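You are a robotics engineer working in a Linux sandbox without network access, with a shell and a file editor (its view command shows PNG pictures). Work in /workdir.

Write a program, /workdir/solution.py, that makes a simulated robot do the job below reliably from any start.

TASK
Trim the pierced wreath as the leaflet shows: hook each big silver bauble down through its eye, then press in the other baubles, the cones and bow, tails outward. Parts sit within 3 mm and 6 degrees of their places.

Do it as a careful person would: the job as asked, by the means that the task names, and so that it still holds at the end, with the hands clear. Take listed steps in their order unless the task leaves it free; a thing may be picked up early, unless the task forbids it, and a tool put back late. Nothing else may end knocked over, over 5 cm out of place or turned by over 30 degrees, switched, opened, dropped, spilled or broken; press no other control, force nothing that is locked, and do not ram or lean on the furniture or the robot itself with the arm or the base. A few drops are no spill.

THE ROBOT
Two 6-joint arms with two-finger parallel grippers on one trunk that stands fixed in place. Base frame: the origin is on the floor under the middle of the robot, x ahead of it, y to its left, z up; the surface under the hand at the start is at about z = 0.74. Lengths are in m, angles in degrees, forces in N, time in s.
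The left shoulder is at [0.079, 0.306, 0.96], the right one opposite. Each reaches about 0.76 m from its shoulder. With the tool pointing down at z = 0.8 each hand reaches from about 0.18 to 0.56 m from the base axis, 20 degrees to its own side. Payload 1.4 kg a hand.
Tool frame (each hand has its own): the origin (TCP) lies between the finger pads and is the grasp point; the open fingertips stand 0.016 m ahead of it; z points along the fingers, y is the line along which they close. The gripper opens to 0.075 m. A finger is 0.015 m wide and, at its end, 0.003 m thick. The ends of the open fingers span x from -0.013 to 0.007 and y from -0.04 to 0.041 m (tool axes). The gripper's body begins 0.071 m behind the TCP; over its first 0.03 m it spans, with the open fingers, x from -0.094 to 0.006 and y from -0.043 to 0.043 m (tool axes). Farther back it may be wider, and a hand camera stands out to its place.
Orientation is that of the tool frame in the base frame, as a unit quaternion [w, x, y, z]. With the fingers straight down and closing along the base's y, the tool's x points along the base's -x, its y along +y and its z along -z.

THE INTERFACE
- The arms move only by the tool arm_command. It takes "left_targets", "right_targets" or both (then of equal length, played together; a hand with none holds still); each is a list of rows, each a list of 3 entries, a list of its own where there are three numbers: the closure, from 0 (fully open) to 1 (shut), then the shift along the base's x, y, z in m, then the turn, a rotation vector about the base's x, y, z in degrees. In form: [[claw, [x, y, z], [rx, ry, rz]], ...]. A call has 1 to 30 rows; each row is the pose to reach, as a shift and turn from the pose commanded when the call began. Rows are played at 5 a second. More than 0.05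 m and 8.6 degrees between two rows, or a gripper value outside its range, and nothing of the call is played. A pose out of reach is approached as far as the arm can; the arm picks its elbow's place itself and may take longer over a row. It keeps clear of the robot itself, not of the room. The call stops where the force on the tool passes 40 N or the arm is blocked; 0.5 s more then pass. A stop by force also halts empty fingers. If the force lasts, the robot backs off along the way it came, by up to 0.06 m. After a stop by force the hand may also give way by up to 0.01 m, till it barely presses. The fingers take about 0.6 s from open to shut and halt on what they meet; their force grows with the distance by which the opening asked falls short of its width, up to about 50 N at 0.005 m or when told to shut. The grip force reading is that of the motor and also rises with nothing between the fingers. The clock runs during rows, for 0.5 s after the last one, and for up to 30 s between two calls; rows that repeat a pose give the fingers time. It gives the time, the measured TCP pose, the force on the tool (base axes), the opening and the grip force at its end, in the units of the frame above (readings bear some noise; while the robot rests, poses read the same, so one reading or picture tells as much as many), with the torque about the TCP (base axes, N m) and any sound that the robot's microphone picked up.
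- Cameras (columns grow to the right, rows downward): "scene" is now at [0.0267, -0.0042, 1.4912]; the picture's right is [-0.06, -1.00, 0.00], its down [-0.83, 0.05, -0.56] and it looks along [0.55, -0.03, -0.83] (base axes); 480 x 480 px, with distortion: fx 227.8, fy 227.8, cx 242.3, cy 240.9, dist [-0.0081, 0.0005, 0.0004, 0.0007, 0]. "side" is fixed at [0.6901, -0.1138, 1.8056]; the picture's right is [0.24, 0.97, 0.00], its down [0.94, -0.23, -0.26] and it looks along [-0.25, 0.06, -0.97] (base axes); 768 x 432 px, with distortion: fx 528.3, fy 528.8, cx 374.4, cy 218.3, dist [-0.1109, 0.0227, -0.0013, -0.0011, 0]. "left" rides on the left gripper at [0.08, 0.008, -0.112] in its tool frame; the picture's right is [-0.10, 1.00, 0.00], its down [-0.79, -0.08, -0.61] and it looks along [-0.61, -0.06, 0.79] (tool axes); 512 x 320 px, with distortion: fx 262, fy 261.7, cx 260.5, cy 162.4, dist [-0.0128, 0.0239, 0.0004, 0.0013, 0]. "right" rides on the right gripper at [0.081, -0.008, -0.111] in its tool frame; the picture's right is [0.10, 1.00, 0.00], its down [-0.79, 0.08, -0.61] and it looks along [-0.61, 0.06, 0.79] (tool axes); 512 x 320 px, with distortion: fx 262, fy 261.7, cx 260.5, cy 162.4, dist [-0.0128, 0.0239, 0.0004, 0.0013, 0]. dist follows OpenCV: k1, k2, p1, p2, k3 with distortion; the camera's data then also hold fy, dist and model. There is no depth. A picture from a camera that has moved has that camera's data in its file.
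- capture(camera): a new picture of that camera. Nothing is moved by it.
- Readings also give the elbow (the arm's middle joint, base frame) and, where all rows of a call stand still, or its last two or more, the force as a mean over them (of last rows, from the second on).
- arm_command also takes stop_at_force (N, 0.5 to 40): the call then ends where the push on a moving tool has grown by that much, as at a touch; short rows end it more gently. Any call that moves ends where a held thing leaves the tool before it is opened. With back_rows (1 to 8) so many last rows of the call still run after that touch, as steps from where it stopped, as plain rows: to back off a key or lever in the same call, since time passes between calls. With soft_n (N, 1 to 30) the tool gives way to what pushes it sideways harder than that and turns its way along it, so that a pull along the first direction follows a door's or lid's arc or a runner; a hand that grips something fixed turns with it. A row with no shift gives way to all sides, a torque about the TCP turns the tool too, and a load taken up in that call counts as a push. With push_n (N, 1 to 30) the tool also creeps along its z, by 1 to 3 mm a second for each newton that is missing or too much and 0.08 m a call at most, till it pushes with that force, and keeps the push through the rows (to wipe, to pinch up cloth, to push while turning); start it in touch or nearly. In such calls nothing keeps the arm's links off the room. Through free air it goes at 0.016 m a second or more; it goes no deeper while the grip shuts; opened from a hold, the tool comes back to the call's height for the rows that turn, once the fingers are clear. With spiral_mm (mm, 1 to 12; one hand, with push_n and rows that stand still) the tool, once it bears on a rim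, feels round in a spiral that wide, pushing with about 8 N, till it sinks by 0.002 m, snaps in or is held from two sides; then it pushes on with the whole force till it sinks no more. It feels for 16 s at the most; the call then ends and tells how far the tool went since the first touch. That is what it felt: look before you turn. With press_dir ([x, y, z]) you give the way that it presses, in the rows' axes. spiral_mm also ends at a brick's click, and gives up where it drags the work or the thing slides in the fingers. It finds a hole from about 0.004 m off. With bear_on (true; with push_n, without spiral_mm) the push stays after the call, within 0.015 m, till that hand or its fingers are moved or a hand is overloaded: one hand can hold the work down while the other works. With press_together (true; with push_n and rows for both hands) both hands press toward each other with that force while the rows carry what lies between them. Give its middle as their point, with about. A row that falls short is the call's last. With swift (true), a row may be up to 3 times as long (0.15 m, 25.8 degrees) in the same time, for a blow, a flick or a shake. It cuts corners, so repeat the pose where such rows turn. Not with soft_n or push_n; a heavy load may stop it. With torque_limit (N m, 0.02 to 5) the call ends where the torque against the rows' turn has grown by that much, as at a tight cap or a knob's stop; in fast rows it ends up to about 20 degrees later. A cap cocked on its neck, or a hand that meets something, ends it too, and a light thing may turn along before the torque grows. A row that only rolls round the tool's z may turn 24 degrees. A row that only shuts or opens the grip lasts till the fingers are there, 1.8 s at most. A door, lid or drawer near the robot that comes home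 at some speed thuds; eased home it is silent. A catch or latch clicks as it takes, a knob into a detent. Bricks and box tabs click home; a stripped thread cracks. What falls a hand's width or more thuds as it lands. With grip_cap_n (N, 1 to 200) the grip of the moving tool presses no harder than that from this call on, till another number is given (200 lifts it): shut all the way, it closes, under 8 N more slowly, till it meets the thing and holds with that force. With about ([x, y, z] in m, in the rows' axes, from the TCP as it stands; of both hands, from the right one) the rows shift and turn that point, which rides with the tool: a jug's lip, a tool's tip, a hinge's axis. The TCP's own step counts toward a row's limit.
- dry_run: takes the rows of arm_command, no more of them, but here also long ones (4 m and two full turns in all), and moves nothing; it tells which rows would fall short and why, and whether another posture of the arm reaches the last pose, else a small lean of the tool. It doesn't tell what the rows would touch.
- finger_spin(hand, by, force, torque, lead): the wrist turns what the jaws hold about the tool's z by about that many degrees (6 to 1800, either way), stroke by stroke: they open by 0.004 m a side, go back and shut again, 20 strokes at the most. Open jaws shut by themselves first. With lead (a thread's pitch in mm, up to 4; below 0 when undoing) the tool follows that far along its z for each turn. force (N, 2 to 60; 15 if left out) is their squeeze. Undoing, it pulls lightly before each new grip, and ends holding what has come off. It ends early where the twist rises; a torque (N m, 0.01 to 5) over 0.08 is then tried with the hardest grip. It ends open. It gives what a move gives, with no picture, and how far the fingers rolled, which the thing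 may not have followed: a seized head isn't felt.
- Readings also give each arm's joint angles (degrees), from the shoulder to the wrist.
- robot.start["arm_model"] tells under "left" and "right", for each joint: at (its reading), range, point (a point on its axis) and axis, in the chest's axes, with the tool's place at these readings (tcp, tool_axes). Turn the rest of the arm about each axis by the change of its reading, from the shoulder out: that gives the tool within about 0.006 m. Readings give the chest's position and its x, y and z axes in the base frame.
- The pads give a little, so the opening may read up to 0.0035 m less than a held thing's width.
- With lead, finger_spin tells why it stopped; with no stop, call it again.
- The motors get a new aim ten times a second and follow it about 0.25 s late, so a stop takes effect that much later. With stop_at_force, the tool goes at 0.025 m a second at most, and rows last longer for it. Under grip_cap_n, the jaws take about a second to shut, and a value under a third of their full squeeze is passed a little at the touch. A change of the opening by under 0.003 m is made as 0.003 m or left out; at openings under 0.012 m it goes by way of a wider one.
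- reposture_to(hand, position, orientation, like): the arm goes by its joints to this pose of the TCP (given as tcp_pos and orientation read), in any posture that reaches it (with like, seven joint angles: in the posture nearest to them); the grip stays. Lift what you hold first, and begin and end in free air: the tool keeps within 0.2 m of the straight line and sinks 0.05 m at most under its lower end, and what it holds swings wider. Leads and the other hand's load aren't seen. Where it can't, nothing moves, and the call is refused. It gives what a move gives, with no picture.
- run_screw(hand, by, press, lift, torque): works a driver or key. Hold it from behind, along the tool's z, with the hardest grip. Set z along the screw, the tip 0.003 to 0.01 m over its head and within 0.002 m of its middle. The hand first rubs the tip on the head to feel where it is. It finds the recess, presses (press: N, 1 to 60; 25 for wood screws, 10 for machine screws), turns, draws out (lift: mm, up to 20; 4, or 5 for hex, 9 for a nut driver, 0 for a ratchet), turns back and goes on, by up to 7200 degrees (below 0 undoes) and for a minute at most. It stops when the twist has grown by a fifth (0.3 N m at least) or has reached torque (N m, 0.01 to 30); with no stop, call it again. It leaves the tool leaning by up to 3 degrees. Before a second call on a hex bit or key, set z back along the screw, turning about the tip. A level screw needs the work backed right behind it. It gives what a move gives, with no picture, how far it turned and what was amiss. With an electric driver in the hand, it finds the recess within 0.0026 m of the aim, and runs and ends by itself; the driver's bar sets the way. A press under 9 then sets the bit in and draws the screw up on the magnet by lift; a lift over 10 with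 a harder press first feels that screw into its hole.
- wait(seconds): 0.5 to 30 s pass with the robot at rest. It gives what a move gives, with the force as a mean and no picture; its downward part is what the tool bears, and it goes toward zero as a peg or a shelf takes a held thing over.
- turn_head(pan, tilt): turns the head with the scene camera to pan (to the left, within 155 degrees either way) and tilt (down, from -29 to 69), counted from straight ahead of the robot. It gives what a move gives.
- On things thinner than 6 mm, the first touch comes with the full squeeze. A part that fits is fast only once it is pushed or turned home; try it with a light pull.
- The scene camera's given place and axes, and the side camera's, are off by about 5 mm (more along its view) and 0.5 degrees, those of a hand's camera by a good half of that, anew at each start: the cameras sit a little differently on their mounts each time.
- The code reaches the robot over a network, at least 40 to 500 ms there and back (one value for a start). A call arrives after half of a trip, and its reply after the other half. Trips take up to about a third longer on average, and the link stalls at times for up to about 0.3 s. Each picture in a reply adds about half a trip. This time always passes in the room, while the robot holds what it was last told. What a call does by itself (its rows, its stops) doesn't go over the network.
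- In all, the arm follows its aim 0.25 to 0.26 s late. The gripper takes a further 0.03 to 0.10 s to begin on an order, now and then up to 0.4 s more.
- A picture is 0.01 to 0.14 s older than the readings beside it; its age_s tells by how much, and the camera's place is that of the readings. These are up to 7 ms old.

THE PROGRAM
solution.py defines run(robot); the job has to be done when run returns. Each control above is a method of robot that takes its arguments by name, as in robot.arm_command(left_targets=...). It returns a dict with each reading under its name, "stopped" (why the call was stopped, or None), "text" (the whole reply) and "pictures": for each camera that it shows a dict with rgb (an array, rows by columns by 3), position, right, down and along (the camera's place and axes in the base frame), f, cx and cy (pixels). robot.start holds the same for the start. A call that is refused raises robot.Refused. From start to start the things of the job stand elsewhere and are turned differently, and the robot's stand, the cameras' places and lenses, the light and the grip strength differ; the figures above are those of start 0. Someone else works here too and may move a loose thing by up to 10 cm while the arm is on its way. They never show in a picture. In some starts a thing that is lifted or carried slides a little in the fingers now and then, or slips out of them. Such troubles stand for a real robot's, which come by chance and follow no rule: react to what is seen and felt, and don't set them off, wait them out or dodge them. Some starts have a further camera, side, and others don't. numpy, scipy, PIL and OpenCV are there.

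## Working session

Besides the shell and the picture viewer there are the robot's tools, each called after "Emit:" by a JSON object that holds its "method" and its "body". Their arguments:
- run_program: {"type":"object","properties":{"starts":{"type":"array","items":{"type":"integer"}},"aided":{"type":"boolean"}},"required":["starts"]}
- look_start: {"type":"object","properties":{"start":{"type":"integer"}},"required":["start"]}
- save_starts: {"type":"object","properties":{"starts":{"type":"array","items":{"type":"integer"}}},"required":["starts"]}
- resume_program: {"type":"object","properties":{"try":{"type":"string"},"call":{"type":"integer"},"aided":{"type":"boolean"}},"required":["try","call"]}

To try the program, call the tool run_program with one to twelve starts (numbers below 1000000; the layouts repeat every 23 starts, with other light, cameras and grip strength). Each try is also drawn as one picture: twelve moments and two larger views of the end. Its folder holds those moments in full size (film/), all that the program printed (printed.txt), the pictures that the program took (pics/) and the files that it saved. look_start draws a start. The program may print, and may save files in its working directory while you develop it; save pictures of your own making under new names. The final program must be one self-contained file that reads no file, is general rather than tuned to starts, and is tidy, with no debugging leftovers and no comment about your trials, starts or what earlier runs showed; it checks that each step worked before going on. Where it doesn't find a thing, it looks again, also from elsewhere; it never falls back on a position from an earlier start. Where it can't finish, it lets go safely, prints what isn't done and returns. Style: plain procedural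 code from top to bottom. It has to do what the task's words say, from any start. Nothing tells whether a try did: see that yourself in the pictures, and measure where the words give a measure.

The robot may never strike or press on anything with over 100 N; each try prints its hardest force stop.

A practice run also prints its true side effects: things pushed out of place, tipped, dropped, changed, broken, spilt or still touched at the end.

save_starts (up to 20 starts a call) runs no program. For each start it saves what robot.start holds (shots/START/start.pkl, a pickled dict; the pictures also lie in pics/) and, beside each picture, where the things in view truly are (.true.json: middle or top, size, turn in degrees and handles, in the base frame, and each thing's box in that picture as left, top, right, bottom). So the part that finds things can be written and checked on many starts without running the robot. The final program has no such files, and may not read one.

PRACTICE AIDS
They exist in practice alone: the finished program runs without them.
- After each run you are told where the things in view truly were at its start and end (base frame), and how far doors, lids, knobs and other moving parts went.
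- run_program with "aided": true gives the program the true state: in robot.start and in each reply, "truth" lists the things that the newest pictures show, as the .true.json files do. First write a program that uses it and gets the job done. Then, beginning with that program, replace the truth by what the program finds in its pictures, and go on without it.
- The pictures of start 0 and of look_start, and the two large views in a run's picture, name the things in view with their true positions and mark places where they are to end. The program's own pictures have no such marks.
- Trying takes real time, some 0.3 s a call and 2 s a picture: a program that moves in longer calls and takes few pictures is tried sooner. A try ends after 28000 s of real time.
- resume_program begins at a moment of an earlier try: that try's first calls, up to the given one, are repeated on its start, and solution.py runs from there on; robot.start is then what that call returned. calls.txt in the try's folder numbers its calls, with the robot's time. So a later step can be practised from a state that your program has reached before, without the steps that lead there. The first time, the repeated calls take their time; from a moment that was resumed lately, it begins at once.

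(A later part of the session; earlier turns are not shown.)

```bash
cd /workdir && cat src/c_room.py && cat t87.py && python3 t87.py 053 2>&1 | tail -30
```

```text
# ---------------------------------------------------------------- the table

LEAFLET_LEAN = 29 * DEG
LEAFLET_SIZE = np.array([0.155, 0.212])
BOARD_TOP = 0.7675
BOARDS = {"left": ([-0.035, 0.29], np.array([0.1205, 0.0705])), "right": ([-0.012, -0.295], np.array([0.1505, 0.0705]))}
CUP_BESIDE = np.array([0.32, -0.445])
SURROUNDINGS = {"cup": ([-0.05, -0.05, 0], [0.05, 0.05, 0.125]), "wall": ([0.09, -0.6, 0], [0.4, 1.4, 0.8]),
                "right end": ([-0.29, -0.5, 0], [0.2, -0.145, 0.33]), "left end": ([-0.44, 0.925, 0], [0.2, 1.25, 0.08])}
DIMPLES = np.array([[-0.075, 0.025], [0, 0.025], [0.075, 0.025]])


def rectangle(size, count):
    """Points along the sides of a rectangle with the half sizes size, and their outward normals."""
    normals = np.repeat([[1, 0, 0], [-1, 0, 0], [0, 1, 0], [0, -1, 0]], count, 0)
    along = np.tile(np.linspace(-0.95, 0.95, count), 4)[:, None]
    return (normals + along * np.cross(UP, normals)) * [*size, 0], normals


def fit_plate(views, centre, lean, size, span, cell):
    """Shift and turn a light rectangle about the vertical till its outline has the most contrast."""
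    edge, normals = rectangle(size, 16 if span > 0.02 else 40)
    outline = carry(lean, np.vstack([edge + side * normals * (cell + 0.5 * MM) for side in (-1, 1)]))
    steps = np.arange(-span, span + cell / 2, cell)
    shifts = np.array(list(itertools.product(steps, steps, [0])))
    lights = [np.dstack([np.log(view.rgb.sum(-1)), view.free]) for view in views]
    best = (-np.inf, centre)
    for angle in steps[::2] / 0.35:
        T = centre @ turn(2, angle)
        merit = -(norm(shifts) + abs(angle) * 0.1) / span
        for view, light in zip(views, lights):
            inside, outside = np.split(sample(light, project(view, carry(T, outline) + shifts[:, None])), 2, 1)
            shown = np.minimum(inside[..., 1], outside[..., 1]) > 0.99
            merit += (np.clip(inside[..., 0] - outside[..., 0], -0.1, 0.3) * shown).sum(1)
        best = max(best, (merit.max(), shifted(T, shifts[merit.argmax()])), key=lambda pair: pair[0])
    return best[1]


def find_leaflet(view):
    """The leaflet leans back behind the wreath."""
    lean = turn(1, LEAFLET_LEAN - np.pi / 2) @ pose([LEAFLET_SIZE[0], 0, 0])
    foot = pose([world.wreath[0, 3] + 0.21, world.wreath[1, 3], TABLE])
    foot = fit_plate([view], foot, lean, LEAFLET_SIZE, 0.08, 0.005)
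    world.boxes["leaflet"] = (foot @ lean @ pose([0, 0, -0.06]), np.r_[LEAFLET_SIZE + 0.008, 0.068])


def find_surroundings(view):
    """Find the pen cup by its dark foot, and the green pieces of another kit in front of it.
    The wall behind the cup and the things at the table's two ends are kept clear of too."""
    spots = grid([-0.08, -0.08, 0], [0.08, 0.08, MM], 0.004) + [*world.wreath[:2, 3] + CUP_BESIDE, TABLE]
    light, around = np.log(view.rgb.sum(-1)), np.linspace(20, 240, 23) * DEG
    inside, outside = (sample(light, project(view, spots[:, None] + polar(radius, around))) for radius in (0.033, 0.046))
    contrast = np.minimum(outside - inside, 0.6).mean(1)
    foot, doubt = (spots[contrast.argmax()], 0) if contrast.max() > 0.2 else (spots.mean(0), 0.03)
    for name, (low, high) in SURROUNDINGS.items():
        world.boxes[name] = (pose(foot + np.add(low, high) / 2), np.subtract(high, low) / 2 + [doubt, doubt, 0])
    spots = foot + grid([-0.5, -0.3, 0], [-0.15, 0.03, MM], 0.003)
    green = spots[greenness(sample(view.rgb, project(view, spots))) > 0.2]
    if len(green) > 100:
        low, high = np.percentile(green, [2, 98], axis=0)
        world.boxes["other kit"] = (pose((low + high) / 2), (high - low) / 2 + [0, 0, 0.035])


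def find_board(name, views):
    """Find the perforated board on one side of the wreath, in ever finer searches."""
    beside, size = BOARDS[name]
    top = shifted(world.boxes[name][0], 0.03 * UP) if name in world.boxes else pose([*world.wreath[:2, 3] + beside, BOARD_TOP])
    for span, cell in ((0.11 if name in world.boxes else 0.08, 0.005), (0.012, 0.002), (0.004, 0.001)):
        top = fit_plate(views, top, np.eye(4), size, span, cell)
    world.boxes[name] = (shifted(top, -0.03 * UP), np.r_[size + 0.0005, 0.03])


def board_edges(name, view):
    """For each point on the edges of a board that a view should show from near by, whether an edge is there."""
    edge, normals = rectangle(BOARDS[name][1], 40)
    across = carry(world.boxes[name][0], edge[:, None] + normals[:, None] * np.arange(-5, 6)[:, None] * MM + 0.03 * UP)
    eye, middle = view.pose[:3, 3], across[:, 5]
    shown = seen(view, across[:, 0]) & seen(view, across[:, -1]) & (norm(middle - eye) < 0.33)
    shown &= unhidden(eye, middle + 2 * MM * UP, part_spheres())
    light = sample(np.log(view.rgb.sum(-1)), project(view, across))
    return (np.abs(light[:, 2:] - light[:, :-2]).max(1) > 0.04)[shown]


def survey(arm):
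    """Pictures that show each spot on the arm's side of the table at least twice."""
    side, middle = np.sign(arm.shoulder[1]), world.wreath[:3, 3]
    spots = np.array([[middle[0] + x, middle[1] + side * y, TABLE] for x in np.arange(-0.23, 0.33, 0.03)
                      for y in np.arange(-0.03, 0.54, 0.03)])
    spots = spots[(distance_to_wreath(spots) > 0) & (distance_to_box(spots, world.boxes["leaflet"]) > 0)]
    wanted, views = np.full(len(spots), 2.0), []
    while len(views) < 10 and (wanted > 0).mean() > 0.04:
        targets = spots[random.choice(len(spots), 4000, p=(wanted + 0.01) / (wanted + 0.01).sum())]
        q, cameras = (column[:200] for column in standpoints(arm, targets, 0.27, 0.42, 50 * DEG))
        merit = np.array([np.minimum(shown_well(arm.view, spots, camera), wanted).sum() for camera in cameras])
        views.append(look_from_best(arm, q, 6 * merit / merit.max(), 0.02))
        wanted = np.maximum(wanted - shown_well(views[-1], spots, views[-1].pose), 0)
    return views


def shown_well(view, spots, camera):
    sight = camera[:3, 3] - spots
    passing = spots + sight * ((TRUNK[0][2, 3] - TABLE) / sight[:, 2:])
    return (seen(view, spots, camera) & (norm(sight) < 0.48) & (unit(sight)[:, 2] > 0.6)
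            & (distance_to_box(passing, TRUNK) > 0.01)) * 1.0
import sys,re,subprocess,glob
for d in sorted(glob.glob('runs/04[0-9]_start*')+glob.glob('runs/05[0-9]_start*')):
    t=subprocess.run(['python3','lg.py',d.split('/')[1]],capture_output=True,text=True).stdout
    L=t.split('\n'); n19=sum('closed on 19.4' in l for l in L); out=[]
    for i,l in enumerate(L):
        if 'held thing left' in l or 'has slipped' in l:
            c=[x for x in L[:i] if 'closed on' in x][-1:]
            mv=[x for x in L[max(i-3,0):i] if '~' in x][-1:]
            out.append('     '+(c[0].strip()[:36] if c else '')+' | '+(mv[0].strip() if mv else L[i-1][:30])+' | '+re.sub(r'.*(row \d+).*',r'\1',l)[:30])
    if out: print(d[5:],'leg grips',n19); print('\n'.join(out))
     closed on 7.9 n=1114 gap 6.9 [snap] | ~hook 547,165,744/-160/90>539,160,744/169/90 n1331 | row 4
046_start34 leg grips 5
     closed on 19.4 n=422 gap 18 | ~hook 521,-9,835/-105/62>459,1,762/86/180 n432 | row 3
050_start35 leg grips 8
     closed on 19.4 n=244 gap 18.4 | ~hook 419,230,744/-65/90>397,252,772/162/90 n246 | row 10
     closed on 19.4 n=279 gap 18.5 | ~hook 237,257,746/0/90>453,239,744/-67/90 n281 | row 5
050_start36 leg grips 2
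     closed on 26.5 n=1192 gap 25.6 [snap | ~cone 432,-158,782/152/1>432,-157,780/135/0 n1261 | row 5
050_start37 leg grips 10
     closed on 19.4 n=773 gap 18.2 [snap] | ~hook 616,345,744/114/87>596,53,772/-119/87 n776 | row 13
050_start42 leg grips 6
     closed on 7.9 n=370 gap 6.8 | ~hook 569,264,744/139/90>576,260,744/131/90 n492 | row 3
     closed on 7.9 n=605 gap 6.8 | ~hook+ 514,206,772/-94/25>513,207,773/-96/24 n606 | row 10
     closed on 19.4 n=763 gap 18.7 [snap] | ~hook 328,428,745/-13/87>362,-20,762/160/180 n765 | row 18
050_start43 leg grips 7
     closed on 19.4 n=413 gap 18.4 | ~hook 287,-59,744/52/90>332,38,774/-65/90 n415 | row 25
050_start45 leg grips 4
     closed on 19.4 n=400 gap 18.4 [snap] | ~hook 616,300,744/40/90>382,313,772/6/90 n402 | row 11
053_start47 leg grips 9
     closed on 19.4 n=903 gap 18.5 | ~hook++ 575,122,779/-34/4>578,124,776/-50/2 n906 | row 6
053_start48 leg grips 6
     closed on 19.4 n=335 gap 18.7 | ~hook 221,0,744/33/90>279,159,772/-82/90 n337 | row 17
     closed on 19.4 n=381 gap 18.5 | ~hook 233,128,744/-101/90>15,199,50/30/90 n383 | row 8
     closed on 19.4 n=418 gap 18.7 [thud, | ~hook 279,161,772/-87/90>385,213,772/-32/90 n420 | row 18
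053_start52 leg grips 7
     closed on 26.5 n=2260 gap 25.4 [snap | ~gold 499,-47,783/-91/0>500,-46,784/-91/0 n2304 | row 4
     closed on 26.5 n=2329 gap 25 | ~cone 538,-35,781/-164/0>536,-38,780/-163/0 n2366 | row 5
053_start54 leg grips 7
     closed on 19.4 n=664 gap 18.5 | ~hook 494,50,884/-50/96>492,39,744/-41/90 n680 | row 2
     closed on 26.5 n=1184 gap 25.5 | ~cone 578,-57,781/124/0>573,-58,780/124/3 n1233 | row 5
```

```bash
cd /workdir && cat src/h_plan.py
```

```text
# ---------------------------------------------------------------- planning grips

TIP, TIP_HALF = 16 * MM, 7.2 * MM
PLAY, PASS_PLAY, RELEASE = 4.5 * MM, 6.5 * MM, 2 * MM
APPROACH, STANDOFF = 0.045, 0.06
# How high each part's origin lies over the wreath's top when it is home, and how it lies on the table.
SEATS = {"silver": [0, 0, 22.2], "hook": [9, 0, 15.3], "red": [0, 0, 20.3], "gold": [0, 0, 20.3], "cone": [0, 0, 15.5],
         "bow": [8, 0, 10]}
LYING = {"silver": [], "hook": [turn(0, 90 * DEG), turn(0, -90 * DEG)], "red": [turn(1, 58 * DEG)],
         "gold": [turn(1, 58 * DEG)], "cone": [turn(1, 90 * DEG)], "bow": [turn(1, 26 * DEG)]}
ROUND = ("red", "gold", "cone")
HOOK_HEADING = 126 * DEG
WORK_LIMITS = LIMITS + np.array([[2, 2, 7, 3, 3, 3], [-2, -2, -2, -3, -3, -3]]) * DEG
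# Heights over its seat at which a part may be let go, to be pressed home afterwards, and what that costs.
LIFTS = {"hook": [(9 * MM, 6)], "cone": [(9 * MM, 1)]}
# Where the fingertips press on each part, and how far apart, in mm.
POKES = {"hook": ([-2, 0, 6.15], 0), "cone": ([0, 0, 22.5], 9), "red": ([0, 0, 18.7], 16), "gold": ([0, 0, 19.3], 16),
         "bow": ([-8, 0, 7], 0)}


def seat(kind, angle, spin):
    """The pose of a part that is home in the place at an angle of the wreath, turned by spin."""
    return world.wreath @ pose(polar(HOLE_CIRCLE, angle * DEG)) @ turn(2, spin) @ pose(np.array(SEATS[kind]) * MM)


def goals(place):
    """The poses in which a part may be put in its place, first the one that the leaflet shows.
    A hook that is put in turned another way has to be swung round afterwards."""
    kind, angle = PLACES[place]
    if kind == "silver":
        return seat(kind, angle, heading(polar(1, PLACES[place + 3][1] * DEG) - polar(1, angle * DEG)))[None]
    return seat(kind, angle, angle * DEG)[None] if kind == "bow" else seat(kind, angle, HOOK_HEADING + np.arange(24) * 15 * DEG)


def nearest_goal(part, place):
    """The pose at home that is nearest to a part's."""
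    if len(goals(place)) == 1:
        return goals(place)[0]
    R = world.wreath[:3, :3].T @ part.pose[:3, :3]
    return seat(part.kind, PLACES[place][1], np.arctan2(R[1, 0] - R[0, 1], R[0, 0] + R[1, 1]))


def pinches(frames, width, depth, up=None, cost=0.0):
    """Grips that close along the y axes of frames, with the fingertips reaching by depth past their origins."""
    count = len(frames)
    G = frames @ turn(1, any_angles(count)) @ turn(2, np.pi * random.integers(2, size=count))
    rise = np.tile(-UP, (count, 1)) if up is None else np.array(up) @ G[:, :3, :3]
    rise = rise * -np.sign(rise[:, 2:])
    along = -TIP_HALF * np.clip(rise[:, 0] / 0.42, -1, 1)
    height = random.uniform(*depth, count) * MM - along * rise[:, 0] - TIP_HALF * np.abs(rise[:, 0])
    height -= (width / 2 + PLAY + 3 * MM) * np.abs(rise[:, 1])
    G = G @ pose(-(np.c_[along, np.zeros(count), np.full(count, TIP)] + rise * height[:, None]))
    return G, np.full(count, width), np.full(count, cost)


def at(count, centre, spins, other=None):
    """Upright frames at a point of a part, or between two, in mm, turned by angles from a range in degrees."""
    centres = random.uniform(centre, centre if other is None else other, (count, 3))
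    return pose(centres * MM) @ turn(2, random.uniform(*spins, count) * DEG)


def sample_grips(shape):
    """Many tool poses in a part's frame at which it can be pinched, their widths and costs."""
    any_way, along, across, flat, count = (-180, 180), (0, 0), (90, 90), [0, 1, 0], 10000
    if shape.radius:
        sets = [pinches(pose(np.zeros(3), Rotation.random(5 * count, random).as_matrix()), 2 * shape.radius, (6, 11))]
    elif shape.kind == "cone":
        sets = [pinches(at(4 * count, [0, 0, 0], any_way), 0.0265, (6, 10)),
                pinches(at(count, [0, 0, -25], any_way), 0.0042, (3, 4), cost=0.5)]
    elif shape.kind == "hook":
        sets = [pinches(at(count, [0, 0, -14.5], across, [0, 0, -12]), 0.0194, (3.6, 3.6), flat),
                pinches(at(count // 4, [0, 0, -12], across, [0, 0, -4]), 0.0194, (3.6, 3.6), flat, 0.4),
                pinches(at(count, [-1, 0, 1], along, [2, 0, 1]), 0.0079, (1.5, 4))]
    else:
        sets = [pinches(at(count, [-8, 0, 0], across), 0.0195, (2, 4), UP)]
    return (np.concatenate(column) for column in zip(*sets))


def useful_grips(part, ends):
    """Grips at which the fingers meet only what they are to hold, many of which suit where the part is or belongs.
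    The bow may first be pinched askew; it then squares itself to the fingers."""
    poses, widths, costs = sample_grips(part.shape)
    askew = random.uniform(-15, 15, len(poses)) * (part.kind == "bow") * random.integers(2, size=len(poses))
    firsts = poses @ pose(TIP * UP) @ turn(0, askew * DEG) @ pose(-TIP * UP + np.abs(askew[:, None]) * UP * -0.07 * MM)
    chosen = [random.permutation(len(poses))[:2000]]
    for rest, G in ((part.pose, firsts), (ends[0], poses), (ends[len(ends) // 2], poses)):
        chosen.append(random.permutation(reachable(part, rest[None], G)[2])[:400])
    g = np.unique(np.concatenate(chosen))
    for G, gap, room in ((poses, 0, -1.5 * MM), (firsts, 2 * PLAY, 0)):
        hand = placed(G[g], hand_spheres(widths[g] + gap))
        distance = distance_to_spheres(hand[..., :3].reshape(-1, 3), part.shape.spheres).reshape(len(g), -1)
        g = g[(distance - hand[..., 3]).min(1) > room]
    return Record(poses=poses[g], firsts=firsts[g], widths=widths[g], costs=costs[g] + np.abs(askew[g]) / 12,
                  rough=(part.kind == "hook") & (np.abs(poses[g, 1, 1]) < 0.9))


def support(points):
    """The height of the wreath, board or table under each point, and how far that is within the space for loose parts."""
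    corners = np.array(list(itertools.product((-1, 1), (-1, 1), (0,))))
    things = [carry(world.boxes[name][0], corners * world.boxes[name][1]) for name in BOARDS]
    things += [part.pose[:3, 3] for part in world.parts if not part.holder]
    things.append(carry(world.wreath, polar(0.16, np.arange(12) * 30 * DEG)))
    hull = cv2.convexHull(np.vstack(things)[:, :2].astype(np.float32))
    heights = np.full(len(points), TABLE)
    within = np.array([cv2.pointPolygonTest(hull, (float(x), float(y)), True) for x, y in points[:, :2]])
    for name in BOARDS:
        local = carry(inverse(world.boxes[name][0]), points)[:, :2]
        inside = (BOARDS[name][1] - np.abs(local)).min(1)
        hollow = norm(local[:, None] - DIMPLES).min(1) - BORES["silver"] if name == "left" else 1
        heights[inside > 0], within[inside > 0] = BOARD_TOP, np.minimum(inside, hollow)[inside > 0]
    on_wreath = np.abs(norm(points[:, :2] - world.wreath[:2, 3]) - HOLE_CIRCLE) < 0.023
    heights[on_wreath], within[on_wreath] = WREATH_TOP, 0
    return heights, within


def stations(part):
    """Poses in which a part can be set down to be taken anew: in a free place of the wreath, or lying."""
    kind, shape = part.kind, part.shape
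    taken = np.array([other.pose[:3, 3] for other in world.parts if other is not part]).reshape(-1, 3)
    spins = np.arange(24) * 15 * DEG
    poses = [seat(kind, angle, spins + random.uniform()) for host, angle in PLACES if host == kind == "silver"
             and (norm(taken - carry(world.wreath, polar(HOLE_CIRCLE, angle * DEG)[None])) > 0.03).all()]
    if kind == "silver" and not part.holder:
        poses.append(pose(part.pose[:3, 3]) @ turn(2, spins))
    lyings = LYING[kind]
    if kind in ("red", "gold") and part.pose[2, 2] < 0:
        lyings = lyings + [turn(1, np.arccos(part.pose[2, 2]) - 45 * DEG)]
    for lying in lyings:
        count = 4000
        T = turn(2, any_angles(count)) @ lying @ turn(2, any_angles(count) * (kind in ROUND))
        T[:, :2, 3] = world.wreath[:2, 3] + random.uniform([-0.25, -0.48], [0.2, 0.4], (count, 2))
        heights, within = support(T[:, :3, 3])
        ends = support(carry(T, shape.marks[:1])[:, 0])
        T[:, 2, 3] = heights - (carry(lying, shape.spheres[:, :3])[:, 2] - shape.spheres[:, 3]).min()
        T = T[(within > 0.004 + shape.core * (heights > TABLE)) & (ends[0] == heights) & (ends[1] > 0)]
        T = T[room_of(placed(shifted(T, 0.015 * UP), shape.spheres), part, 0.02) > 0.0145]
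        far = np.max([norm((T[:, :3, 3] - arm.shoulder)[:, :2]) for arm in world.arms.values()], 0)
        poses.append(T[np.argsort(far * random.uniform(1, 1.8, len(T)))[:200 // len(lyings)]])
    return np.concatenate(poses + [np.zeros((0, 4, 4))])


def room_of(spheres, part, far):
    """How far each set of spheres keeps from everything but the table and the given part, up to about far."""
    distance = distance_to_room(spheres[..., :3].reshape(-1, 3), part_spheres(part), far + spheres[..., 3].max(initial=0))
    return (distance.reshape(spheres.shape[:-1]) - spheres[..., 3]).min(-1)


def strain(q):
    """The cost of working at the joint angles q: endless at the joints' limits."""
    room = joint_room(q, WORK_LIMITS)
    return np.where(room > 0, np.maximum(1 - room / (12 * DEG), 0) ** 2, np.inf)


def link_room(arm, q, part):
    """How much room an arm has above its hand at the joint angles q, up to 2 cm."""
    links = link_spheres(arm, np.nan_to_num(q))
    return np.minimum(room_of(links, part, 0.02), (links[..., 2] - links[..., 3]).min(-1) - TABLE)


def hand_room(hand, part, fingers, low):
    """How much room sets of the hand's spheres have; fingertips that reach low down may touch what the part lies on."""
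    tips, body = hand[:, fingers] + np.multiply.outer(low, [0, 0, 0.006, 0])[:, None], hand[:, ~fingers] + [0, 0, 0, 0.004]
    return np.min([np.minimum((spheres[..., 2] - spheres[..., 3]).min(1) - TABLE, room_of(spheres, part, 0.006))
                   for spheres in (tips, body)], 0)


def by_legs(part, width):
    return part.kind == "hook" and width > 0.01


def lies_low(part, rests):
    return (part.kind == "hook") & (np.abs(rests[..., 2, 1]) > 0.9)


def crowding(arm, part, rests, grips, widths, play):
    """The further cost of grips for what the hand comes near, there and on its way in and out."""
    T, room, effort = rests @ grips, np.full(len(grips), 0.006), np.zeros(len(grips))
    for out, up in ((0, 0), (0.008, 0), (APPROACH, 0), (0.018, 0), (0.03, 0), (0, 0.02), (0, 0.045)):
        live = np.flatnonzero((room > 0.5 * MM) & np.isfinite(effort))
        if not len(live):
            break
        poses = shifted(T[live], up * way_up(T[live]) + out * way_out(T[live]))
        q = joints_for(arm, poses)
        effort[live] = np.maximum(effort[live], strain(q))
        if out in (0, APPROACH):
            room[live] = np.minimum(room[live], link_room(arm, q, part) - 0.008)
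        hand = placed(poses, hand_spheres(widths[live] + 2 * play[live] * (not up)))
        room[live] = np.minimum(room[live], hand_room(hand, part, hand_spheres(0)[:, 2] > -0.04, lies_low(part, rests[live])))
        if out:
            own = placed(inverse(rests[live]), hand)
            distance = distance_to_spheres(own[..., :3].reshape(-1, 3), part.shape.spheres).reshape(len(live), -1)
            room[live] *= (distance - own[..., 3]).min(1) > -0.5 * MM
    return np.where(room > 0.5 * MM, 2 * (1 - room / 0.006) ** 2 + effort, np.inf)


HAND_CORNERS = np.vstack([BODY_POINTS[[0, 4, 25, 29, -2, -1]], np.array([[-96, 20, -51, 3], [-96, -20, -51, 3],
                                                                         [-30, 0, -10, 0]]) * MM])


def reachable(part, rests, grips):
    """The arms, rests and grips that go together by a quick check, and the cost of each such set."""
    corners = placed(grips, HAND_CORNERS)
    heights = np.einsum("ri,gci->rgc", rests[:, 2, :3], corners[..., :3]) + rests[:, 2, 3, None, None] - corners[..., 3]
    steep = rests[:, 2, :3] @ grips[:, :3, 2].T < -np.where(lies_low(part, rests), 0.8, 0.4)[:, None]
    r, g = np.nonzero((heights.min(2) > TABLE) & steep)
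    tools, slant_cost = rests[r] @ grips[g], np.where(lies_low(part, rests[r]), 6, 0.6)
    costs = np.array([strain(backward(arm, tools) - arm.errors[:6]) for arm in world.arms.values()])
    some = np.flatnonzero(np.isfinite(costs).any(0))
    room = hand_room(placed(tools[some], HAND_CORNERS), part, HAND_CORNERS[:, 2] > -0.04, lies_low(part, rests[r[some]]))
    costs[:, some[room < 0.5 * MM]] = np.inf
    a, e = np.nonzero(np.isfinite(costs))
    return a, r[e], g[e], costs[a, e] + 1 + slant_cost[e] * (1 + tools[e, 2, 2]) + random.uniform(0, 0.05, len(e))


def meetings(arm, spot):
    """Tool poses low over the middle of the table, many over a spot, at which an arm can offer a part to the other."""
    T = pose(random.uniform([0.26, -0.2, 0.83], [0.52, 0.2, 0.96], (40000, 3))) @ downward(40000, 85 * DEG)
    T[::2, :2, 3] = random.normal(spot[:2, 3], 0.035, (20000, 2))
    return T[strain(backward(arm, T)) < 0.5]


def distance_to_fingers(points, gap):
    """How far points in the tool frame are from the fingers at an opening."""
    x, y, z = np.moveaxis(points, -1, 0)
    y, front, thickness = np.abs(y) - gap / 2, np.interp(z, FINGER_Z, FINGER_FRONT), np.interp(z, FINGER_Z, FINGER_THICKNESS)
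    outside = np.array([np.maximum(0.7 * (front - x), x - FINGER_BACK), np.maximum(-y, y - thickness), z - TIP])
    return np.sqrt((np.maximum(outside, 0) ** 2).sum(0)) + np.minimum(outside.max(0), 0)


def room_between(relative, given, taken):
    """How much room two hands leave each other on a part. The taking one is at the poses relative to the giving one,
    and the two hold the part by the given and taken widths."""
    bodies = placed(relative, BODY_POINTS)
    distance = distance_to_spheres(bodies[..., :3].reshape(-1, 3), BODY_POINTS).reshape(len(bodies), -1)
    rooms = [(distance - bodies[..., 3]).min(1) - 0.015]
    for gaps in ((given, taken), (given, taken + 2 * PASS_PLAY), (given + 2 * RELEASE, taken)):
        for T, (own, other) in ((relative, gaps), (inverse(relative), gaps[::-1])):
            hand = placed(T, hand_spheres(other))
            rooms.append((distance_to_fingers(hand[..., :3], own[:, None]) - 1.5 * hand[..., 3]).min(1))
    return np.min(rooms, 0)


# A part's way is sought in a graph. Its nodes are each arm's grips and then the poses in which the part may rest:
# first where it is, then where it may end. On an edge it is taken, put down or passed from hand to hand.
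EDGE = np.dtype([("tail", int), ("head", int), ("cost", float), ("lift", float), ("checked", bool)])


def add_edges(graph, tails, heads, costs, lift=0.0):
    edges = np.zeros(len(costs), EDGE)
    edges["tail"], edges["head"], edges["cost"], edges["lift"] = tails, heads, costs, lift
    graph.edges = np.concatenate([graph.edges, edges])


def add_rests(graph, which, taking, putting, lift=0.0, toll=0.0):
    """Add the edges on which the part is taken from some of its rests, or put there."""
    grips = graph.grips.poses if putting else graph.grips.firsts
    for some in np.array_split(which, len(which) // 25 + 1):
        a, r, g, costs = reachable(graph.part, shifted(graph.rests[some], lift * UP), grips)
< truncated lines 261-439 >
...turn np.array([[x, gap / 2 + side * np.interp(z, FINGER_Z, FINGER_THICKNESS), z] for z in (TIP, -12 * MM)
                     for x in (np.interp(z, FINGER_Z, FINGER_FRONT), FINGER_BACK)
                     for side in ((0, np.sign(gap)) if gap else (-1, 1))])


def swing_left(part, place):
    """By how much a hook in its place has yet to be swung about its long leg, on the side away from its bauble."""
    home = goals(place)[0]
    bauble = heading(goals(place - 3)[0, :3, 3] - carry(home, part.shape.marks)[0])
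    now, wanted = ((heading(T[:3, 0]) - bauble) % (2 * np.pi) for T in (part.pose, home))
    return wanted - now


def swung(part, angle):
    return part.pose @ pose(part.shape.marks[0]) @ turn(2, angle) @ pose(-part.shape.marks[0])


def rolled(styles, angle):
    """How the tool stands when a hook has been swung by an angle. A style of swinging is the tool's rotation vector at
    the start, the share of the angle by which it rolls along, and by how many steps it keeps farther out on the hook."""
    return pose(np.zeros(3), rotation(styles[:, :3])) @ turn(2, -styles[:, 3] * angle)


def beside_bead(hook, sense, angle, styles, gap):
    """Tool poses at which a fingertip meets an upright hook so as to swing it on in a sense (+1 or -1), and the chance
    that it bears on the hook's outer half in spite of errors."""
    R, corners, rows = rolled(styles, angle)[:, :3, :3], fingertip(gap), np.arange(len(styles))
    axes = hook[:3, :3].T @ R
    ends = corners[:4] @ np.swapaxes(axes, 1, 2)
    origins = -np.c_[ends[..., :2].mean(1), ends[..., 2].min(1) + 8 * MM]
    shifts = np.outer(ALONG_HOOK, [1, 0, 0]) + np.outer([-2.5 * MM, 2.5 * MM], UP)[:, None]
    points = HOOK_FACE * [1, -sense, 1] - shifts[..., None, :] - origins[:, None, None, None]
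    runs = passage(points @ axes[:, None, None], -sense * axes[:, None, None, None, 1], corners)
    run, lever = np.minimum(runs.min(-1), 1), HOOK_FACE[runs.argmin(-1), 0]
    bears = ((lever >= 0) * (np.abs(np.gradient(run, axis=-1)) < 2 * MM) * (0.9 + 0.1 * lever / (9 * MM))).min(1)
    bears *= between(np.ptp(run, axis=1), 7 * MM, 2.5 * MM)
    chances = gaussian_filter1d(bears, 1.2, mode="constant") * (bears > 0)
    k = np.clip(chances.argmax(1) + styles[:, 4].astype(int), 0, len(ALONG_HOOK) - 1)
    return pose(carry(hook, origins + np.c_[ALONG_HOOK[k], sense * run.mean(1)[rows, k], 0 * k]), R), chances[rows, k]


def bead_shown(part, arm, hook, T, gap):
    """How much of the bead of a hook at a pose an arm's camera sees at the tool poses T."""
    corners = carry(hook, np.array(list(itertools.product((-6, 0, 6), (-4, 4), (-5, 6)))) * MM)
    balls, eye = np.vstack(part_spheres(part)), mount(arm)[:3, 3]
    shown = np.array([in_sight(corner, carry(T, eye[None])[:, 0], balls[balls[:, 3] > 0.01]) for corner in corners]).T
    return (shown & clear_of(gripper_pieces(gap), eye, carry(inverse(T), corners))).mean(1)


def swing_costs(part, arm, gap, angles, styles):
    """The cost of swinging a seated hook through some angles in each of some styles, and where the tool starts."""
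    sense, k, starts = np.sign(angles[-1]), np.arange(len(styles)), rolled(styles, 0)
    worst, total = np.zeros(len(k)), 2 * (1 + starts[:, 2, 2])
    for angle, back in [(0, 4 * MM)] + [(angle, 0) for angle in angles]:
        if len(k):
            hook = swung(part, angle)
            T, chances = beside_bead(hook, sense, angle, styles[k], gap)
            T, k, chances = shifted(T, -back * sense * hook[:3, 1])[chances > 0.45], k[chances > 0.45], chances[chances > 0.45]
            starts[k] = T if back else starts[k]
            worst[k] = np.maximum(worst[k], crowding(arm, part, hook[None][0 * k], inverse(hook) @ T, abs(gap) + 0 * k, 0 * k))
            total[k] += (6 * (1 - chances) + 3 * np.maximum(1 - bead_shown(part, arm, hook, T, abs(gap)) / 0.6, 0)) / (len(angles) + 1)
            k = k[np.isfinite(worst[k])]
    return np.where(np.isin(np.arange(len(styles)), k), worst + total, np.inf), starts


def swing_with(part, arm, gap, angle):
    """The best way for a fingertip of an arm to swing a seated hook by an angle; the best styles found are varied."""
    angles, count = np.linspace(0, angle, int(abs(angle) / (25 * DEG)) + 2), 12000
    styles = np.c_[Rotation.from_matrix(downward(count, 68 * DEG)[:, :3, :3]).as_rotvec(), random.uniform(0, [1.2, 3], (count, 2))]
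    rough = pose(part.pose[:3, 3]) @ np.array([rolled(styles, 0), rolled(styles, angle)]) @ pose(-fingertip(gap)[:4].mean(0))
    styles = styles[np.isfinite(strain(joints_for(arm, rough))).all(0)][:1500]
    for _ in range(3):
        costs, starts = swing_costs(part, arm, gap, angles, styles)
        if not len(k := np.argsort(costs)[:min(np.isfinite(costs).sum(), 8)]):
            return Record(cost=np.inf)
        best = Record(arm=arm, grip=inverse(part.pose) @ starts[k[0]], style=styles[k[:1]], gap=gap, angle=angle, cost=costs[k[0]])
        styles = np.vstack([styles[k], random.normal(styles[random.choice(k, 150)], [0.15, 0.15, 0.15, 0.2, 0.5])])
    return best


def plan_swing(part, angle):
    """The best way to swing a seated hook by an angle, or by as much of it as there is room for."""
    best = Record(cost=np.inf)
    for share, gap in itertools.product((1, 0.6, 0.3), (0, 0.034, -0.034)):
        for arm in world.arms.values() if best.cost > 1.2 + 4 * (1 - share) else ():
            option = swing_with(part, arm, gap, share * angle)
            option.cost += 4 * (1 - share)
            best = min(best, option, key=lambda way: way.cost)
    if np.isinf(best.cost):
        raise Trouble("there is no room to swing the hook")
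    print("  swing by %.0f of %.0f" % (best.angle / DEG, angle / DEG), best.arm.name, best.gap, "cost %.1f lean %.0f" % (best.cost, np.arccos(-rolled(best.style, 0)[0, 2, 2]) / DEG), best.style[0, 3:])  #D
    return best


# ---------------------------------------------------------------- planning strokes

STROKES = np.arange(1, 10) * 0.01


def openness(part, centres):
    """How well spots suit a part that is to be gripped: near an arm, with room for the hand and safely on the table."""
    far = np.min([norm((centres - arm.shoulder)[:, :2]) for arm in world.arms.values()], 0)
    room = sum(distance_to_room(centres + height * UP, part_spheres(part), enough) for height, enough in ((0.005, 0.05), (0.11, 0.11)))
    return room - 2 * np.maximum(far - 0.48, 0) - 4 * np.maximum(far - 0.58, 0) + np.minimum(support(centres)[1], 0) * 0.3


def grip_costs(part, rests):
    """The cost of the best grip found on a part at each of the rests, up to 4."""
    grips, least = useful_grips(part, rests), np.full(len(rests), 4.0)
    for some in np.array_split(np.arange(len(rests)), len(rests) // 25 + 1):
        a, r, g, costs = reachable(part, rests[some], grips.firsts)
        tried = random.uniform(size=len(r)) * np.bincount(r)[r] < 25
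        for i, arm in enumerate(world.arms.values()):
            if (own := tried & (a == i)).any():
                further = crowding(arm, part, rests[some[r[own]]], grips.firsts[g[own]], grips.widths[g[own]], PLAY + 0 * g[own])
                np.minimum.at(least, some[r[own]], costs[own] + further)
    return least


def stands_up(part):
    """Whether a part is a hook that stands on a narrow side of its bead."""
    return part.kind == "hook" and abs(part.pose[2, 1]) < 0.4


def sample_strokes(part, arm, gap):
    """Tool poses at which the fingertips stand just short of a lying part, and level directions in which they meet it."""
    own, tips = placed(part.pose, part.shape.spheres), hand_spheres(gap)[hand_spheres(0)[:, 2] > -0.012]
    ground, top = (own[:, 2] - own[:, 3]).min(), (own[:, 2] + own[:, 3]).max()
    T, count = downward(50000, 68 * DEG), 50000
    for narrowly in (False, True):
        T, ways = pose(np.zeros(3), T[random.integers(len(T), size=count), :3, :3]), polar(1, any_angles(count))
        heights = random.uniform(0.1, 0.7, count) * (top - ground)
        if part.kind == "hook":
            heights[:] = 2.5 * MM * is_on_wreath(part.pose)
        if stands_up(part):
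            ways[::2] = unit(part.pose[:3, 1] * [1, 1, 0]) * random.choice([-1, 1], (count // 2, 1))
            heights[::2] = 8 * MM + random.uniform(0, max(top - ground - 0.015, 0), count // 2)
        ends = carry(T, tips[tips[:, 2] == TIP, :3])
        spots = own[random.integers(len(own), size=count) * random.integers(2, size=count), :2] - ways[:, :2] * part.shape.core
        spots += random.normal(size=(count, 2)) * (0.5 * part.shape.core + 0.004) - ends[..., :2].mean(1)
        T[:, :3, 3] = np.c_[spots, ground + heights - ends[..., 2].min(1)]
        k = np.flatnonzero(np.isfinite(strain(joints_for(arm, T))))
        corners = placed(T[k], HAND_CORNERS)
        k = k[np.minimum(room_of(corners, part, 0.006), (corners[..., 2] - corners[..., 3]).min(1) - TABLE) > 3 * MM]
        if narrowly:
            before, after = (distance_to_fingers(carry(inverse(T[k]), own[:, :3] - run * ways[k, None]), gap) - own[:, 3]
                             for run in (0, 5 * MM))
            k = k[(before.min(1) > 2 * MM) & (after.min(1) < MM)]
            raised = 6 * MM * UP * (part.kind == "hook")
            k = k[np.min([room_of(placed(shifted(T[k], run * ways[k] + raised), tips), part, 0.006) for run in (0, 0.015)], 0) > MM]
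        T, ways = T[k], ways[k]
        if not len(k):
            break
    return T, ways


def pushed(part, T, ways, gap):
    """The poses of a lying part after strokes of each length, which start at the tool poses T, and whether no finger
    has ridden over it by then. A hook that lies flat swings about its bead; anything else just slides."""
    spheres, rows = placed(pose(np.zeros(3), part.pose[:3, :3]), part.shape.spheres), np.arange(len(T))
    shifts, spins, rests, sound = np.zeros((len(T), 3)), np.zeros(len(T)), [], [np.ones(len(T), bool)]
    gyration, gap = (4.7 * MM if part.kind == "hook" and not stands_up(part) else 1) ** 2, gap or -0.004
    for step in range(1, 25 * len(STROKES) + 1):
        levers = carry(turn(2, spins), spheres[:, :3])
        local = (levers + (part.pose[:3, 3] + shifts - T[:, :3, 3] - ways * step * STROKES[0] / 25)[:, None]) @ T[:, :3, :3]
        k = (distance_to_fingers(local, gap) - spheres[:, 3]).argmin(1)
        nearest = distance_to_fingers(local[rows, k], gap)
        slope = (distance_to_fingers(local[rows, k, None] + 1e-5 * T[:, :3, :3], gap) - nearest[:, None]) / 1e-5
        depth, normal = np.maximum(spheres[k, 3] - nearest, 0), unit(slope * [1, 1, 0])
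        swing, tangent = np.cross(UP, levers[rows, k] - normal * spheres[k, 3:]), np.cross(UP, normal)
        sticking = ways - swing * (dot(swing, ways) / (gyration + dot(swing, swing)))[:, None]
        force = normal + tangent * np.clip(dot(sticking, tangent) / np.maximum(dot(sticking, normal), 1e-3), -0.4, 0.4)[:, None]
        torque = dot(swing, force) / gyration
        size = depth / np.maximum(1 + torque * dot(swing, normal), 0.5)
        shifts, spins = shifts + force * size[:, None], spins + torque * size
        sound[-1] &= (depth == 0) | (np.abs(unit(slope)[:, 2]) < 0.9)
        if step % 25 == 0:
            rests.append(nudged(part.pose, np.c_[shifts, np.outer(spins, UP)]))
            sound.append(sound[-1].copy())
    return np.array(rests), np.array(sound[:-1])


def outcomes(part, T, ways, gap):
    """The poses that strokes of each length leave a part in, as aimed and a little to either side, and what they gain.
    A hook that stands up topples if it is pushed on a face."""
    sides, ways = np.multiply.outer([0, -1.5 * MM, 1.5 * MM], np.cross(UP, ways)), np.tile(ways, (3, 1))
    rests, sound = pushed(part, shifted(T, sides).reshape(-1, 4, 4), ways, gap)
    topples = stands_up(part) & (np.abs(ways @ unit(part.pose[:3, 1] * [1, 1, 0])) > 0.99999)
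    moved = norm(difference(rests, part.pose) * np.repeat([1, 0.01], 3)) > np.where(topples, 0.021, 0.005)
    rests[:, topples] = nudged(part.pose, np.c_[0.012 * ways - 2 * MM * UP, np.cross(UP, ways) * 90 * DEG])[topples]
    flat, raised = rests.reshape(-1, 4, 4), pose(0.005 * UP)
    room = room_of(placed(raised @ flat, part.shape.spheres), part, 0.004).reshape(sound.shape)
    kept = np.minimum(room_of(placed(raised @ part.pose[None], part.shape.spheres), part, 0.004), 0.002) - 0.002
    level = (support(flat[:, :3, 3])[0] == support(part.pose[None, :3, 3])[0]).reshape(sound.shape)
    sound &= np.logical_and.accumulate((room > kept) & level) & moved
    gains = (openness(part, flat[:, :3, 3]) - openness(part, part.pose[None, :3, 3])).reshape(sound.shape) + 0.1 * topples
    gains = np.where(sound, gains, -np.inf).reshape(len(STROKES), 3, -1)
    return np.moveaxis(rests.reshape(len(STROKES), 3, -1, 4, 4), 1, 2), (gains.mean(1) + gains.min(1)) / 2


def plan_stroke(part):
    """A stroke of the fingertips that pushes or draws a lying part to where it is easier to grip, or None."""
    gap, options = 0.013 * (part.kind in ("red", "gold")), []
    for arm in world.arms.values():
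        T, ways = sample_strokes(part, arm, gap)
        if not len(T):
            continue
        promise = openness(part, part.pose[:3, 3] + 0.025 * ways)
        k = np.argsort(-promise - random.uniform(size=len(T)) * np.ptp(promise))[:1000]
        T, ways = T[k], ways[k]
        rests, gains = outcomes(part, T, ways, gap)
        costs, grips = np.zeros(len(T)), inverse(part.pose) @ T
        for s, length in enumerate([0, *STROKES]):
            k = np.flatnonzero(np.isfinite(costs) & (gains[max(s - 1, 0):].max(0) > -0.01))
            costs[k] = np.maximum(costs[k], crowding(arm, part, shifted(part.pose, length * ways[k]), grips[k], np.full(len(k), gap), 0 * k))
            gains[s - 1] -= (0.003 * costs + 0.1 * length + 0.01 * (1 + T[:, 2, 2])) if s else 0
        print("  strokes", arm.name, len(T), np.isfinite(gains).any(0).sum(), (gains > 0).any(0).sum(), "best %.3f" % gains.max())  #D
        for k in np.argsort(-gains.max(0))[:25]:
            s = gains[:, k].argmax()
            options.append(Record(arm=arm, grip=grips[k], width=gap, shift=STROKES[s] * ways[k], rests=rests[s, k], gain=gains[s, k]))
    options = sorted([option for option in options if option.gain > -0.02], key=lambda option: -option.gain)[:30]
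    if not options:
        return None
    costs = grip_costs(part, np.concatenate([part.pose[None]] + [option.rests for option in options]))
    gains = np.array([option.gain for option in options]) + 0.04 * (costs[0] - costs[1:].reshape(-1, 3).mean(1))
    best = options[gains.argmax()]
    print("  stroke", best.arm.name, "gain %.3f %.3f tilt %.0f" % (best.gain, gains.max(), np.arccos(-(part.pose @ best.grip)[2, 2]) / DEG), best.shift * 1e3, "to", difference(best.rests, part.pose)[:, [0, 1, 5]].ravel() * np.tile([1e3, 1e3, 1 / DEG], 3), "grip cost %.1f" % costs[0], costs[1:].reshape(-1, 3)[gains.argmax()])  #D
    return best
```

```bash
cd /workdir && python3 lg.py 053_start48 378 386 m | cut -c1-220 | head -40; sed -n 381,384p runs/053_start48/calls.txt | cut -c1-1500
```

```text
381 937.1 s arm_command
382 939.8 s arm_command
383 943.5 s arm_command
384 944.9 s wait
```

```bash
cd /workdir && cat lg.py; python3 lg.py 053_start48 | grep -n "n38[0-9]\|n=38[0-9]" | cut -c1-200; ls runs/053_start48 | head -30; sed -n 255,345p src/h_plan.py
```

```text
import sys,re
d=sys.argv[1]; lo=int(sys.argv[2]) if len(sys.argv)>2 else 0; hi=int(sys.argv[3]) if len(sys.argv)>3 else 1e9; mode=sys.argv[4] if len(sys.argv)>4 else ''
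n=0; out=[]; pend={}
def flush():
    for k,(a,b,n0) in pend.items(): out.append(f'   ~{k} {a}>{b} n{n0}')
    pend.clear()
for l in open(f'/workdir/runs/{d}/log.txt'):
    m=re.search(r'STEP place \d+ n (\d+)',l)
    if m: n=int(m.group(1))
    if not lo<=n<=hi: continue
    if 'c' not in mode and l.startswith('  candidate'): continue
    if 'r' not in mode and l.startswith('  register'): continue
    m=re.search(r"MOVED \['(\w+)', '(\w+)'\] (\[.*?\]) (\S+) (\S+) -> (\[.*?\]) (\S+) (\S+) n (\d+)",l)
    if m:
        f=lambda c,y,t:'%d,%d,%d/%d/%s'%(*[round(x*1e3) for x in eval(c)],float(y),t)
        k=m.group(2) if m.group(2)!='bauble' else m.group(1); a,b=f(*m.group(3,4,5)),f(*m.group(6,7,8))
        if 's' in mode and k!='wreath': continue
        hit=[q for q,v in pend.items() if v[1]==a and q.rstrip('+')==k]
        if hit and 'm' not in mode: pend[hit[0]]=(pend[hit[0]][0],b,m.group(9))
        else:
            if 'm' in mode: flush()
            while k in pend: k+='+'
            pend[k]=(a,b,m.group(9))
        continue
    if 's' in mode and l.startswith(' ') and not re.search('plan|wreath again|stroke|inspect| eye',l): continue
    flush()
    l=re.sub(r' +',' ',l.rstrip()).replace('[ ','[').replace(' ]',']').replace("'",'')
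    l=re.sub(r'\(TRUE, (\[.*?\]), (\S+), (\d+)\)',lambda m:'T%d,%d,%d/%d/%s'%(*[round(x*1e3) for x in eval(m.group(1))],float(m.group(2)),m.group(3)),l)
    l=re.sub(r'(-?\d+\.\d\d)(?=[ \]])',lambda m:'%.1f'%float(m.group(1)) if abs(float(m.group(0)))>=1 or 'examine' not in l else m.group(0),l)
    l=re.sub(r' t=\d+','',l); l=re.sub(r'rounds \d+ edges \d+ legs ','',l); l=re.sub(r'\.0?(?=[ \]])','',l); l=re.sub(r' tool \[.*?\]','',l)
    if 'f' not in mode: l=re.sub(r' F \[.*?\]','',l)
    l=l.replace(', ',',').replace(' []','').replace('STEP place','S')[:200]
    if 's' in mode and l.startswith(' plan'): l=re.sub(r',[\d.]+\)',')',l)
    if out and out[-1].rstrip('*')==l: out[-1]+='*'
    else: out.append(l)
flush(); print('\n'.join(out))
106: at grip [-1.2 0.9 0.6 0.2 0.2 0.1] n=380 gap 28.1
107: closed on 19.4 n=381 gap 18.5
108:   ~hook 233,128,744/-101/90>15,199,50/30/90 n383
calls.txt
ck_1008.pkl
ck_1063.pkl
ck_1112.pkl
ck_1163.pkl
ck_1193.pkl
ck_1217.pkl
ck_1247.pkl
ck_1273.pkl
ck_1321.pkl
ck_133.pkl
ck_1354.pkl
ck_1392.pkl
ck_1427.pkl
ck_1456.pkl
ck_1464.pkl
ck_1484.pkl
ck_1511.pkl
ck_1539.pkl
ck_1580.pkl
ck_1611.pkl
ck_1658.pkl
ck_1665.pkl
ck_168.pkl
ck_1727.pkl
ck_174.pkl
ck_1778.pkl
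ck_218.pkl
ck_223.pkl
ck_260.pkl

def add_rests(graph, which, taking, putting, lift=0.0, toll=0.0):
    """Add the edges on which the part is taken from some of its rests, or put there."""
    grips = graph.grips.poses if putting else graph.grips.firsts
    for some in np.array_split(which, len(which) // 25 + 1):
        a, r, g, costs = reachable(graph.part, shifted(graph.rests[some], lift * UP), grips)
        hands, rests = a * graph.size + g, 2 * graph.size + some[r]
        if taking:
            add_edges(graph, rests, hands, costs + graph.grips.costs[g])
        if putting:
            swings = norm(difference(graph.rests[some], graph.rests[1])[r, 3:]) * (graph.part.kind == "hook")
            tolls = toll + 3 * graph.grips.rough[g] + 1.2 * (swings > DEG) + swings / 2
            add_edges(graph, hands, rests, costs + tolls * np.isin(rests, graph.goals), lift)


def add_passes(graph):
    """Add edges on which the part is passed on, from grips that are easy to come by to grips that lead on well."""
    edges, size = graph.edges, graph.size
    graph.meetings = [meetings(arm, world.wreath)[:300] for arm in world.arms.values()]
    hands, outer = np.minimum(edges["tail"], edges["head"]), is_outer(graph)
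    for group in itertools.product((hands < size, hands >= size), (edges["tail"] == hands, edges["head"] == hands)):
        check_edges(graph, random.permutation(np.flatnonzero(outer & group[0] & group[1] & ~edges["checked"]))[:250])
    behind, ahead = (cost[:2 * size].reshape(2, size) for cost in costs_to_ends(graph, edges[edges["checked"] | ~outer]))
    for a in (0, 1):
        orders = [np.argsort(cost)[:np.isfinite(cost).sum()] for cost in (behind[a], ahead[1 - a])]
        given, taken = (np.r_[order[:50], random.permutation(order[50:])[:40]] for order in orders)
        cosines = np.einsum("aik,bik->kab", graph.grips.poses[given, :3, :3], graph.grips.poses[taken, :3, :3])
        i, j = np.nonzero((np.abs(cosines[1]) < 0.6) & (np.abs(cosines[2]) < 0.55))
        add_edges(graph, a * size + given[i], (1 - a) * size + taken[j], 1.2 + 3 * graph.grips.rough[taken[j]] + cosines[2, i, j] ** 2)


def is_outer(graph):
    """Which edges take the part from where it is or put it where it may end."""
    rests = np.maximum(graph.edges["tail"], graph.edges["head"]) - 2 * graph.size
    return (rests >= 0) & (rests <= len(graph.goals))


def check_edges(graph, which):
    """Add to the costs of edges for what the hands come near."""
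    edges, grips, size = graph.edges[which], graph.grips, graph.size
    hands, rests = np.minimum(edges["tail"], edges["head"]), np.maximum(edges["tail"], edges["head"]) - 2 * size
    taking, g = edges["head"] == hands, hands % size
    for a, arm in enumerate(world.arms.values()):
        if (own := (rests >= 0) & (hands // size == a)).any():
            poses = np.where(taking[own, None, None], grips.firsts[g[own]], grips.poses[g[own]])
            edges["cost"][own] += crowding(arm, graph.part, shifted(graph.rests[rests[own]], edges["lift"][own, None] * UP),
                                           poses, grips.widths[g[own]], np.where(taking[own], PLAY, RELEASE))
        if (own := (rests < 0) & (edges["tail"] // size == a)).any():
            given, taken = edges["tail"][own] % size, edges["head"][own] % size
            relative = inverse(grips.poses[given]) @ grips.poses[taken]
            room = room_between(relative, grips.widths[given], grips.widths[taken])
            reached = (strain(backward(other_arm(arm), graph.meetings[a] @ relative[:, None])) < 0.5).mean(1)
            costs = 3 * np.maximum(1 - room / 0.008, 0) ** 2 + np.maximum(1 - reached / 0.06, 0)
            edges["cost"][own] += np.where((room > 3 * MM) & (reached > 0.015), costs, np.inf)
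    edges["checked"] = True
    graph.edges[which] = edges


def costs_to_ends(graph, edges):
    """The cost of the cheapest way from the start to each node, and from each node to a goal, in eight steps at most."""
    behind, ahead = np.full((2, 2 * graph.size + len(graph.rests)), np.inf)
    behind[graph.start], ahead[graph.goals] = 0, 0
    tails, heads, costs = (np.ascontiguousarray(edges[key]) for key in ("tail", "head", "cost"))
    for _ in range(8):
        np.minimum.at(behind, heads, behind[tails] + costs)
        np.minimum.at(ahead, tails, ahead[heads] + costs)
    return behind, ahead


def cheapest(graph):
    """The edges of the cheapest way through the graph. Only those of the most promising ways are checked for room."""
    edges = graph.edges
    for _ in range(100):
        behind, ahead = costs_to_ends(graph, edges)
        through = behind[edges["tail"]] + edges["cost"] + ahead[edges["head"]]
        best = through < ahead[graph.start] + 1e-6
        if edges["checked"][best].all():
            return edges[best][np.unique(behind[edges["tail"][best]], return_index=True)[1]]
        urgency = np.where(edges["checked"], np.inf, through - 0.7 * is_outer(graph) - 100 * best)
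        batch = np.argsort(urgency)[:120]
        check_edges(graph, batch[np.isfinite(urgency[batch])])
    return edges[:0]


def plan(part, ends):
    """The cheapest way to bring a part to one of the poses ends: the grip in which it is carried first,
    and the rest or the other hand's grip to which that leads. None if there is no way."""
    arms, grips = list(world.arms.values()), useful_grips(part, ends)
    rests, size = np.concatenate([part.pose[None], ends, stations(part)]), len(grips.poses)
    graph = Record(part=part, grips=grips, rests=rests, size=size, start=2 * size, edges=np.zeros(0, EDGE),
                   goals=2 * size + 1 + np.arange(len(ends)))
```

```bash
cd /workdir && grep -n "n 383" -B8 -A8 runs/053_start48/log.txt | cut -c1-330; ls runs/053_start48/pics | awk -F_ '$1>=370 && $1<=392'
```

```text
190-  candidate hook [292.26 159.86 771.78] 0.87 0 False
191-  plan cost 5.66 edges 102281 legs [('L', 19, 12, 1.5), ('R', 8, 'pass', 2.4), ('put', 0, 4, 1.8)]
192-  before the grip [-0.05  0.47  0.01 -0.03  0.04 -0.12] [33. 18.  9.] [35. 18.  9.]
193-  slid [-2.16  1.66  0.54]
194-      MOVED ['wreath', 'hook'] [0.279, 0.159, 0.772] -82.0 90 -> [0.279, 0.161, 0.772] -87.0 90 n 378
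195-   at grip [-1.25  0.95  0.55  0.22  0.25  0.13] t=935 n=380 tool [230.94 127.02 757.02] F [ 1.7 -1.3 -0.6] gap 28.1 []
196-   closed on 19.4 t=937 n=381 tool [230.91 127.15 757.02] F [ 1.5 -1.5  0.4] gap 18.5 []
197-      MOVED ['wreath', 'hook'] [0.233, 0.128, 0.744] -101.0 90 -> [0.235, 0.125, 0.785] -103.0 92 n 382
198:      MOVED ['wreath', 'hook'] [0.235, 0.125, 0.785] -103.0 92 -> [0.015, 0.199, 0.05] 30.0 90 n 383
199-the left arm stopped: stopped in row 8 (left hand): the held thing left the tool; the commanded pose is now the measured one
200-STEP place 3 n 387 t 949
201-STEP place 3 n 394 t 967
202-  examine hook [396.15 -59.72 743.3 ] z [ 0.5  -0.48 -0.72] [0. 0. 0.] [39. 18.  0.] proof -24 ('TRUE', [0.279, 0.161, 0.772], -87.0, 90)
203-  examine hook [389.54 -63.48 742.99] z [ 1.    0.03 -0.02] [0. 0. 0.] [61. 14. 15.] proof -38 ('TRUE', [0.279, 0.161, 0.772], -87.0, 90)
204-the hook part is not where it was
205-STEP place 3 n 405 t 992
206-  examine hook [292.31 160.31 771.86] z [ 1.    0.05 -0.01] [79. 35. 17.] [100.  36.  18.] proof 80 ('TRUE', [0.279, 0.161, 0.772], -87.0, 90)
374_left.json
374_left.png
```

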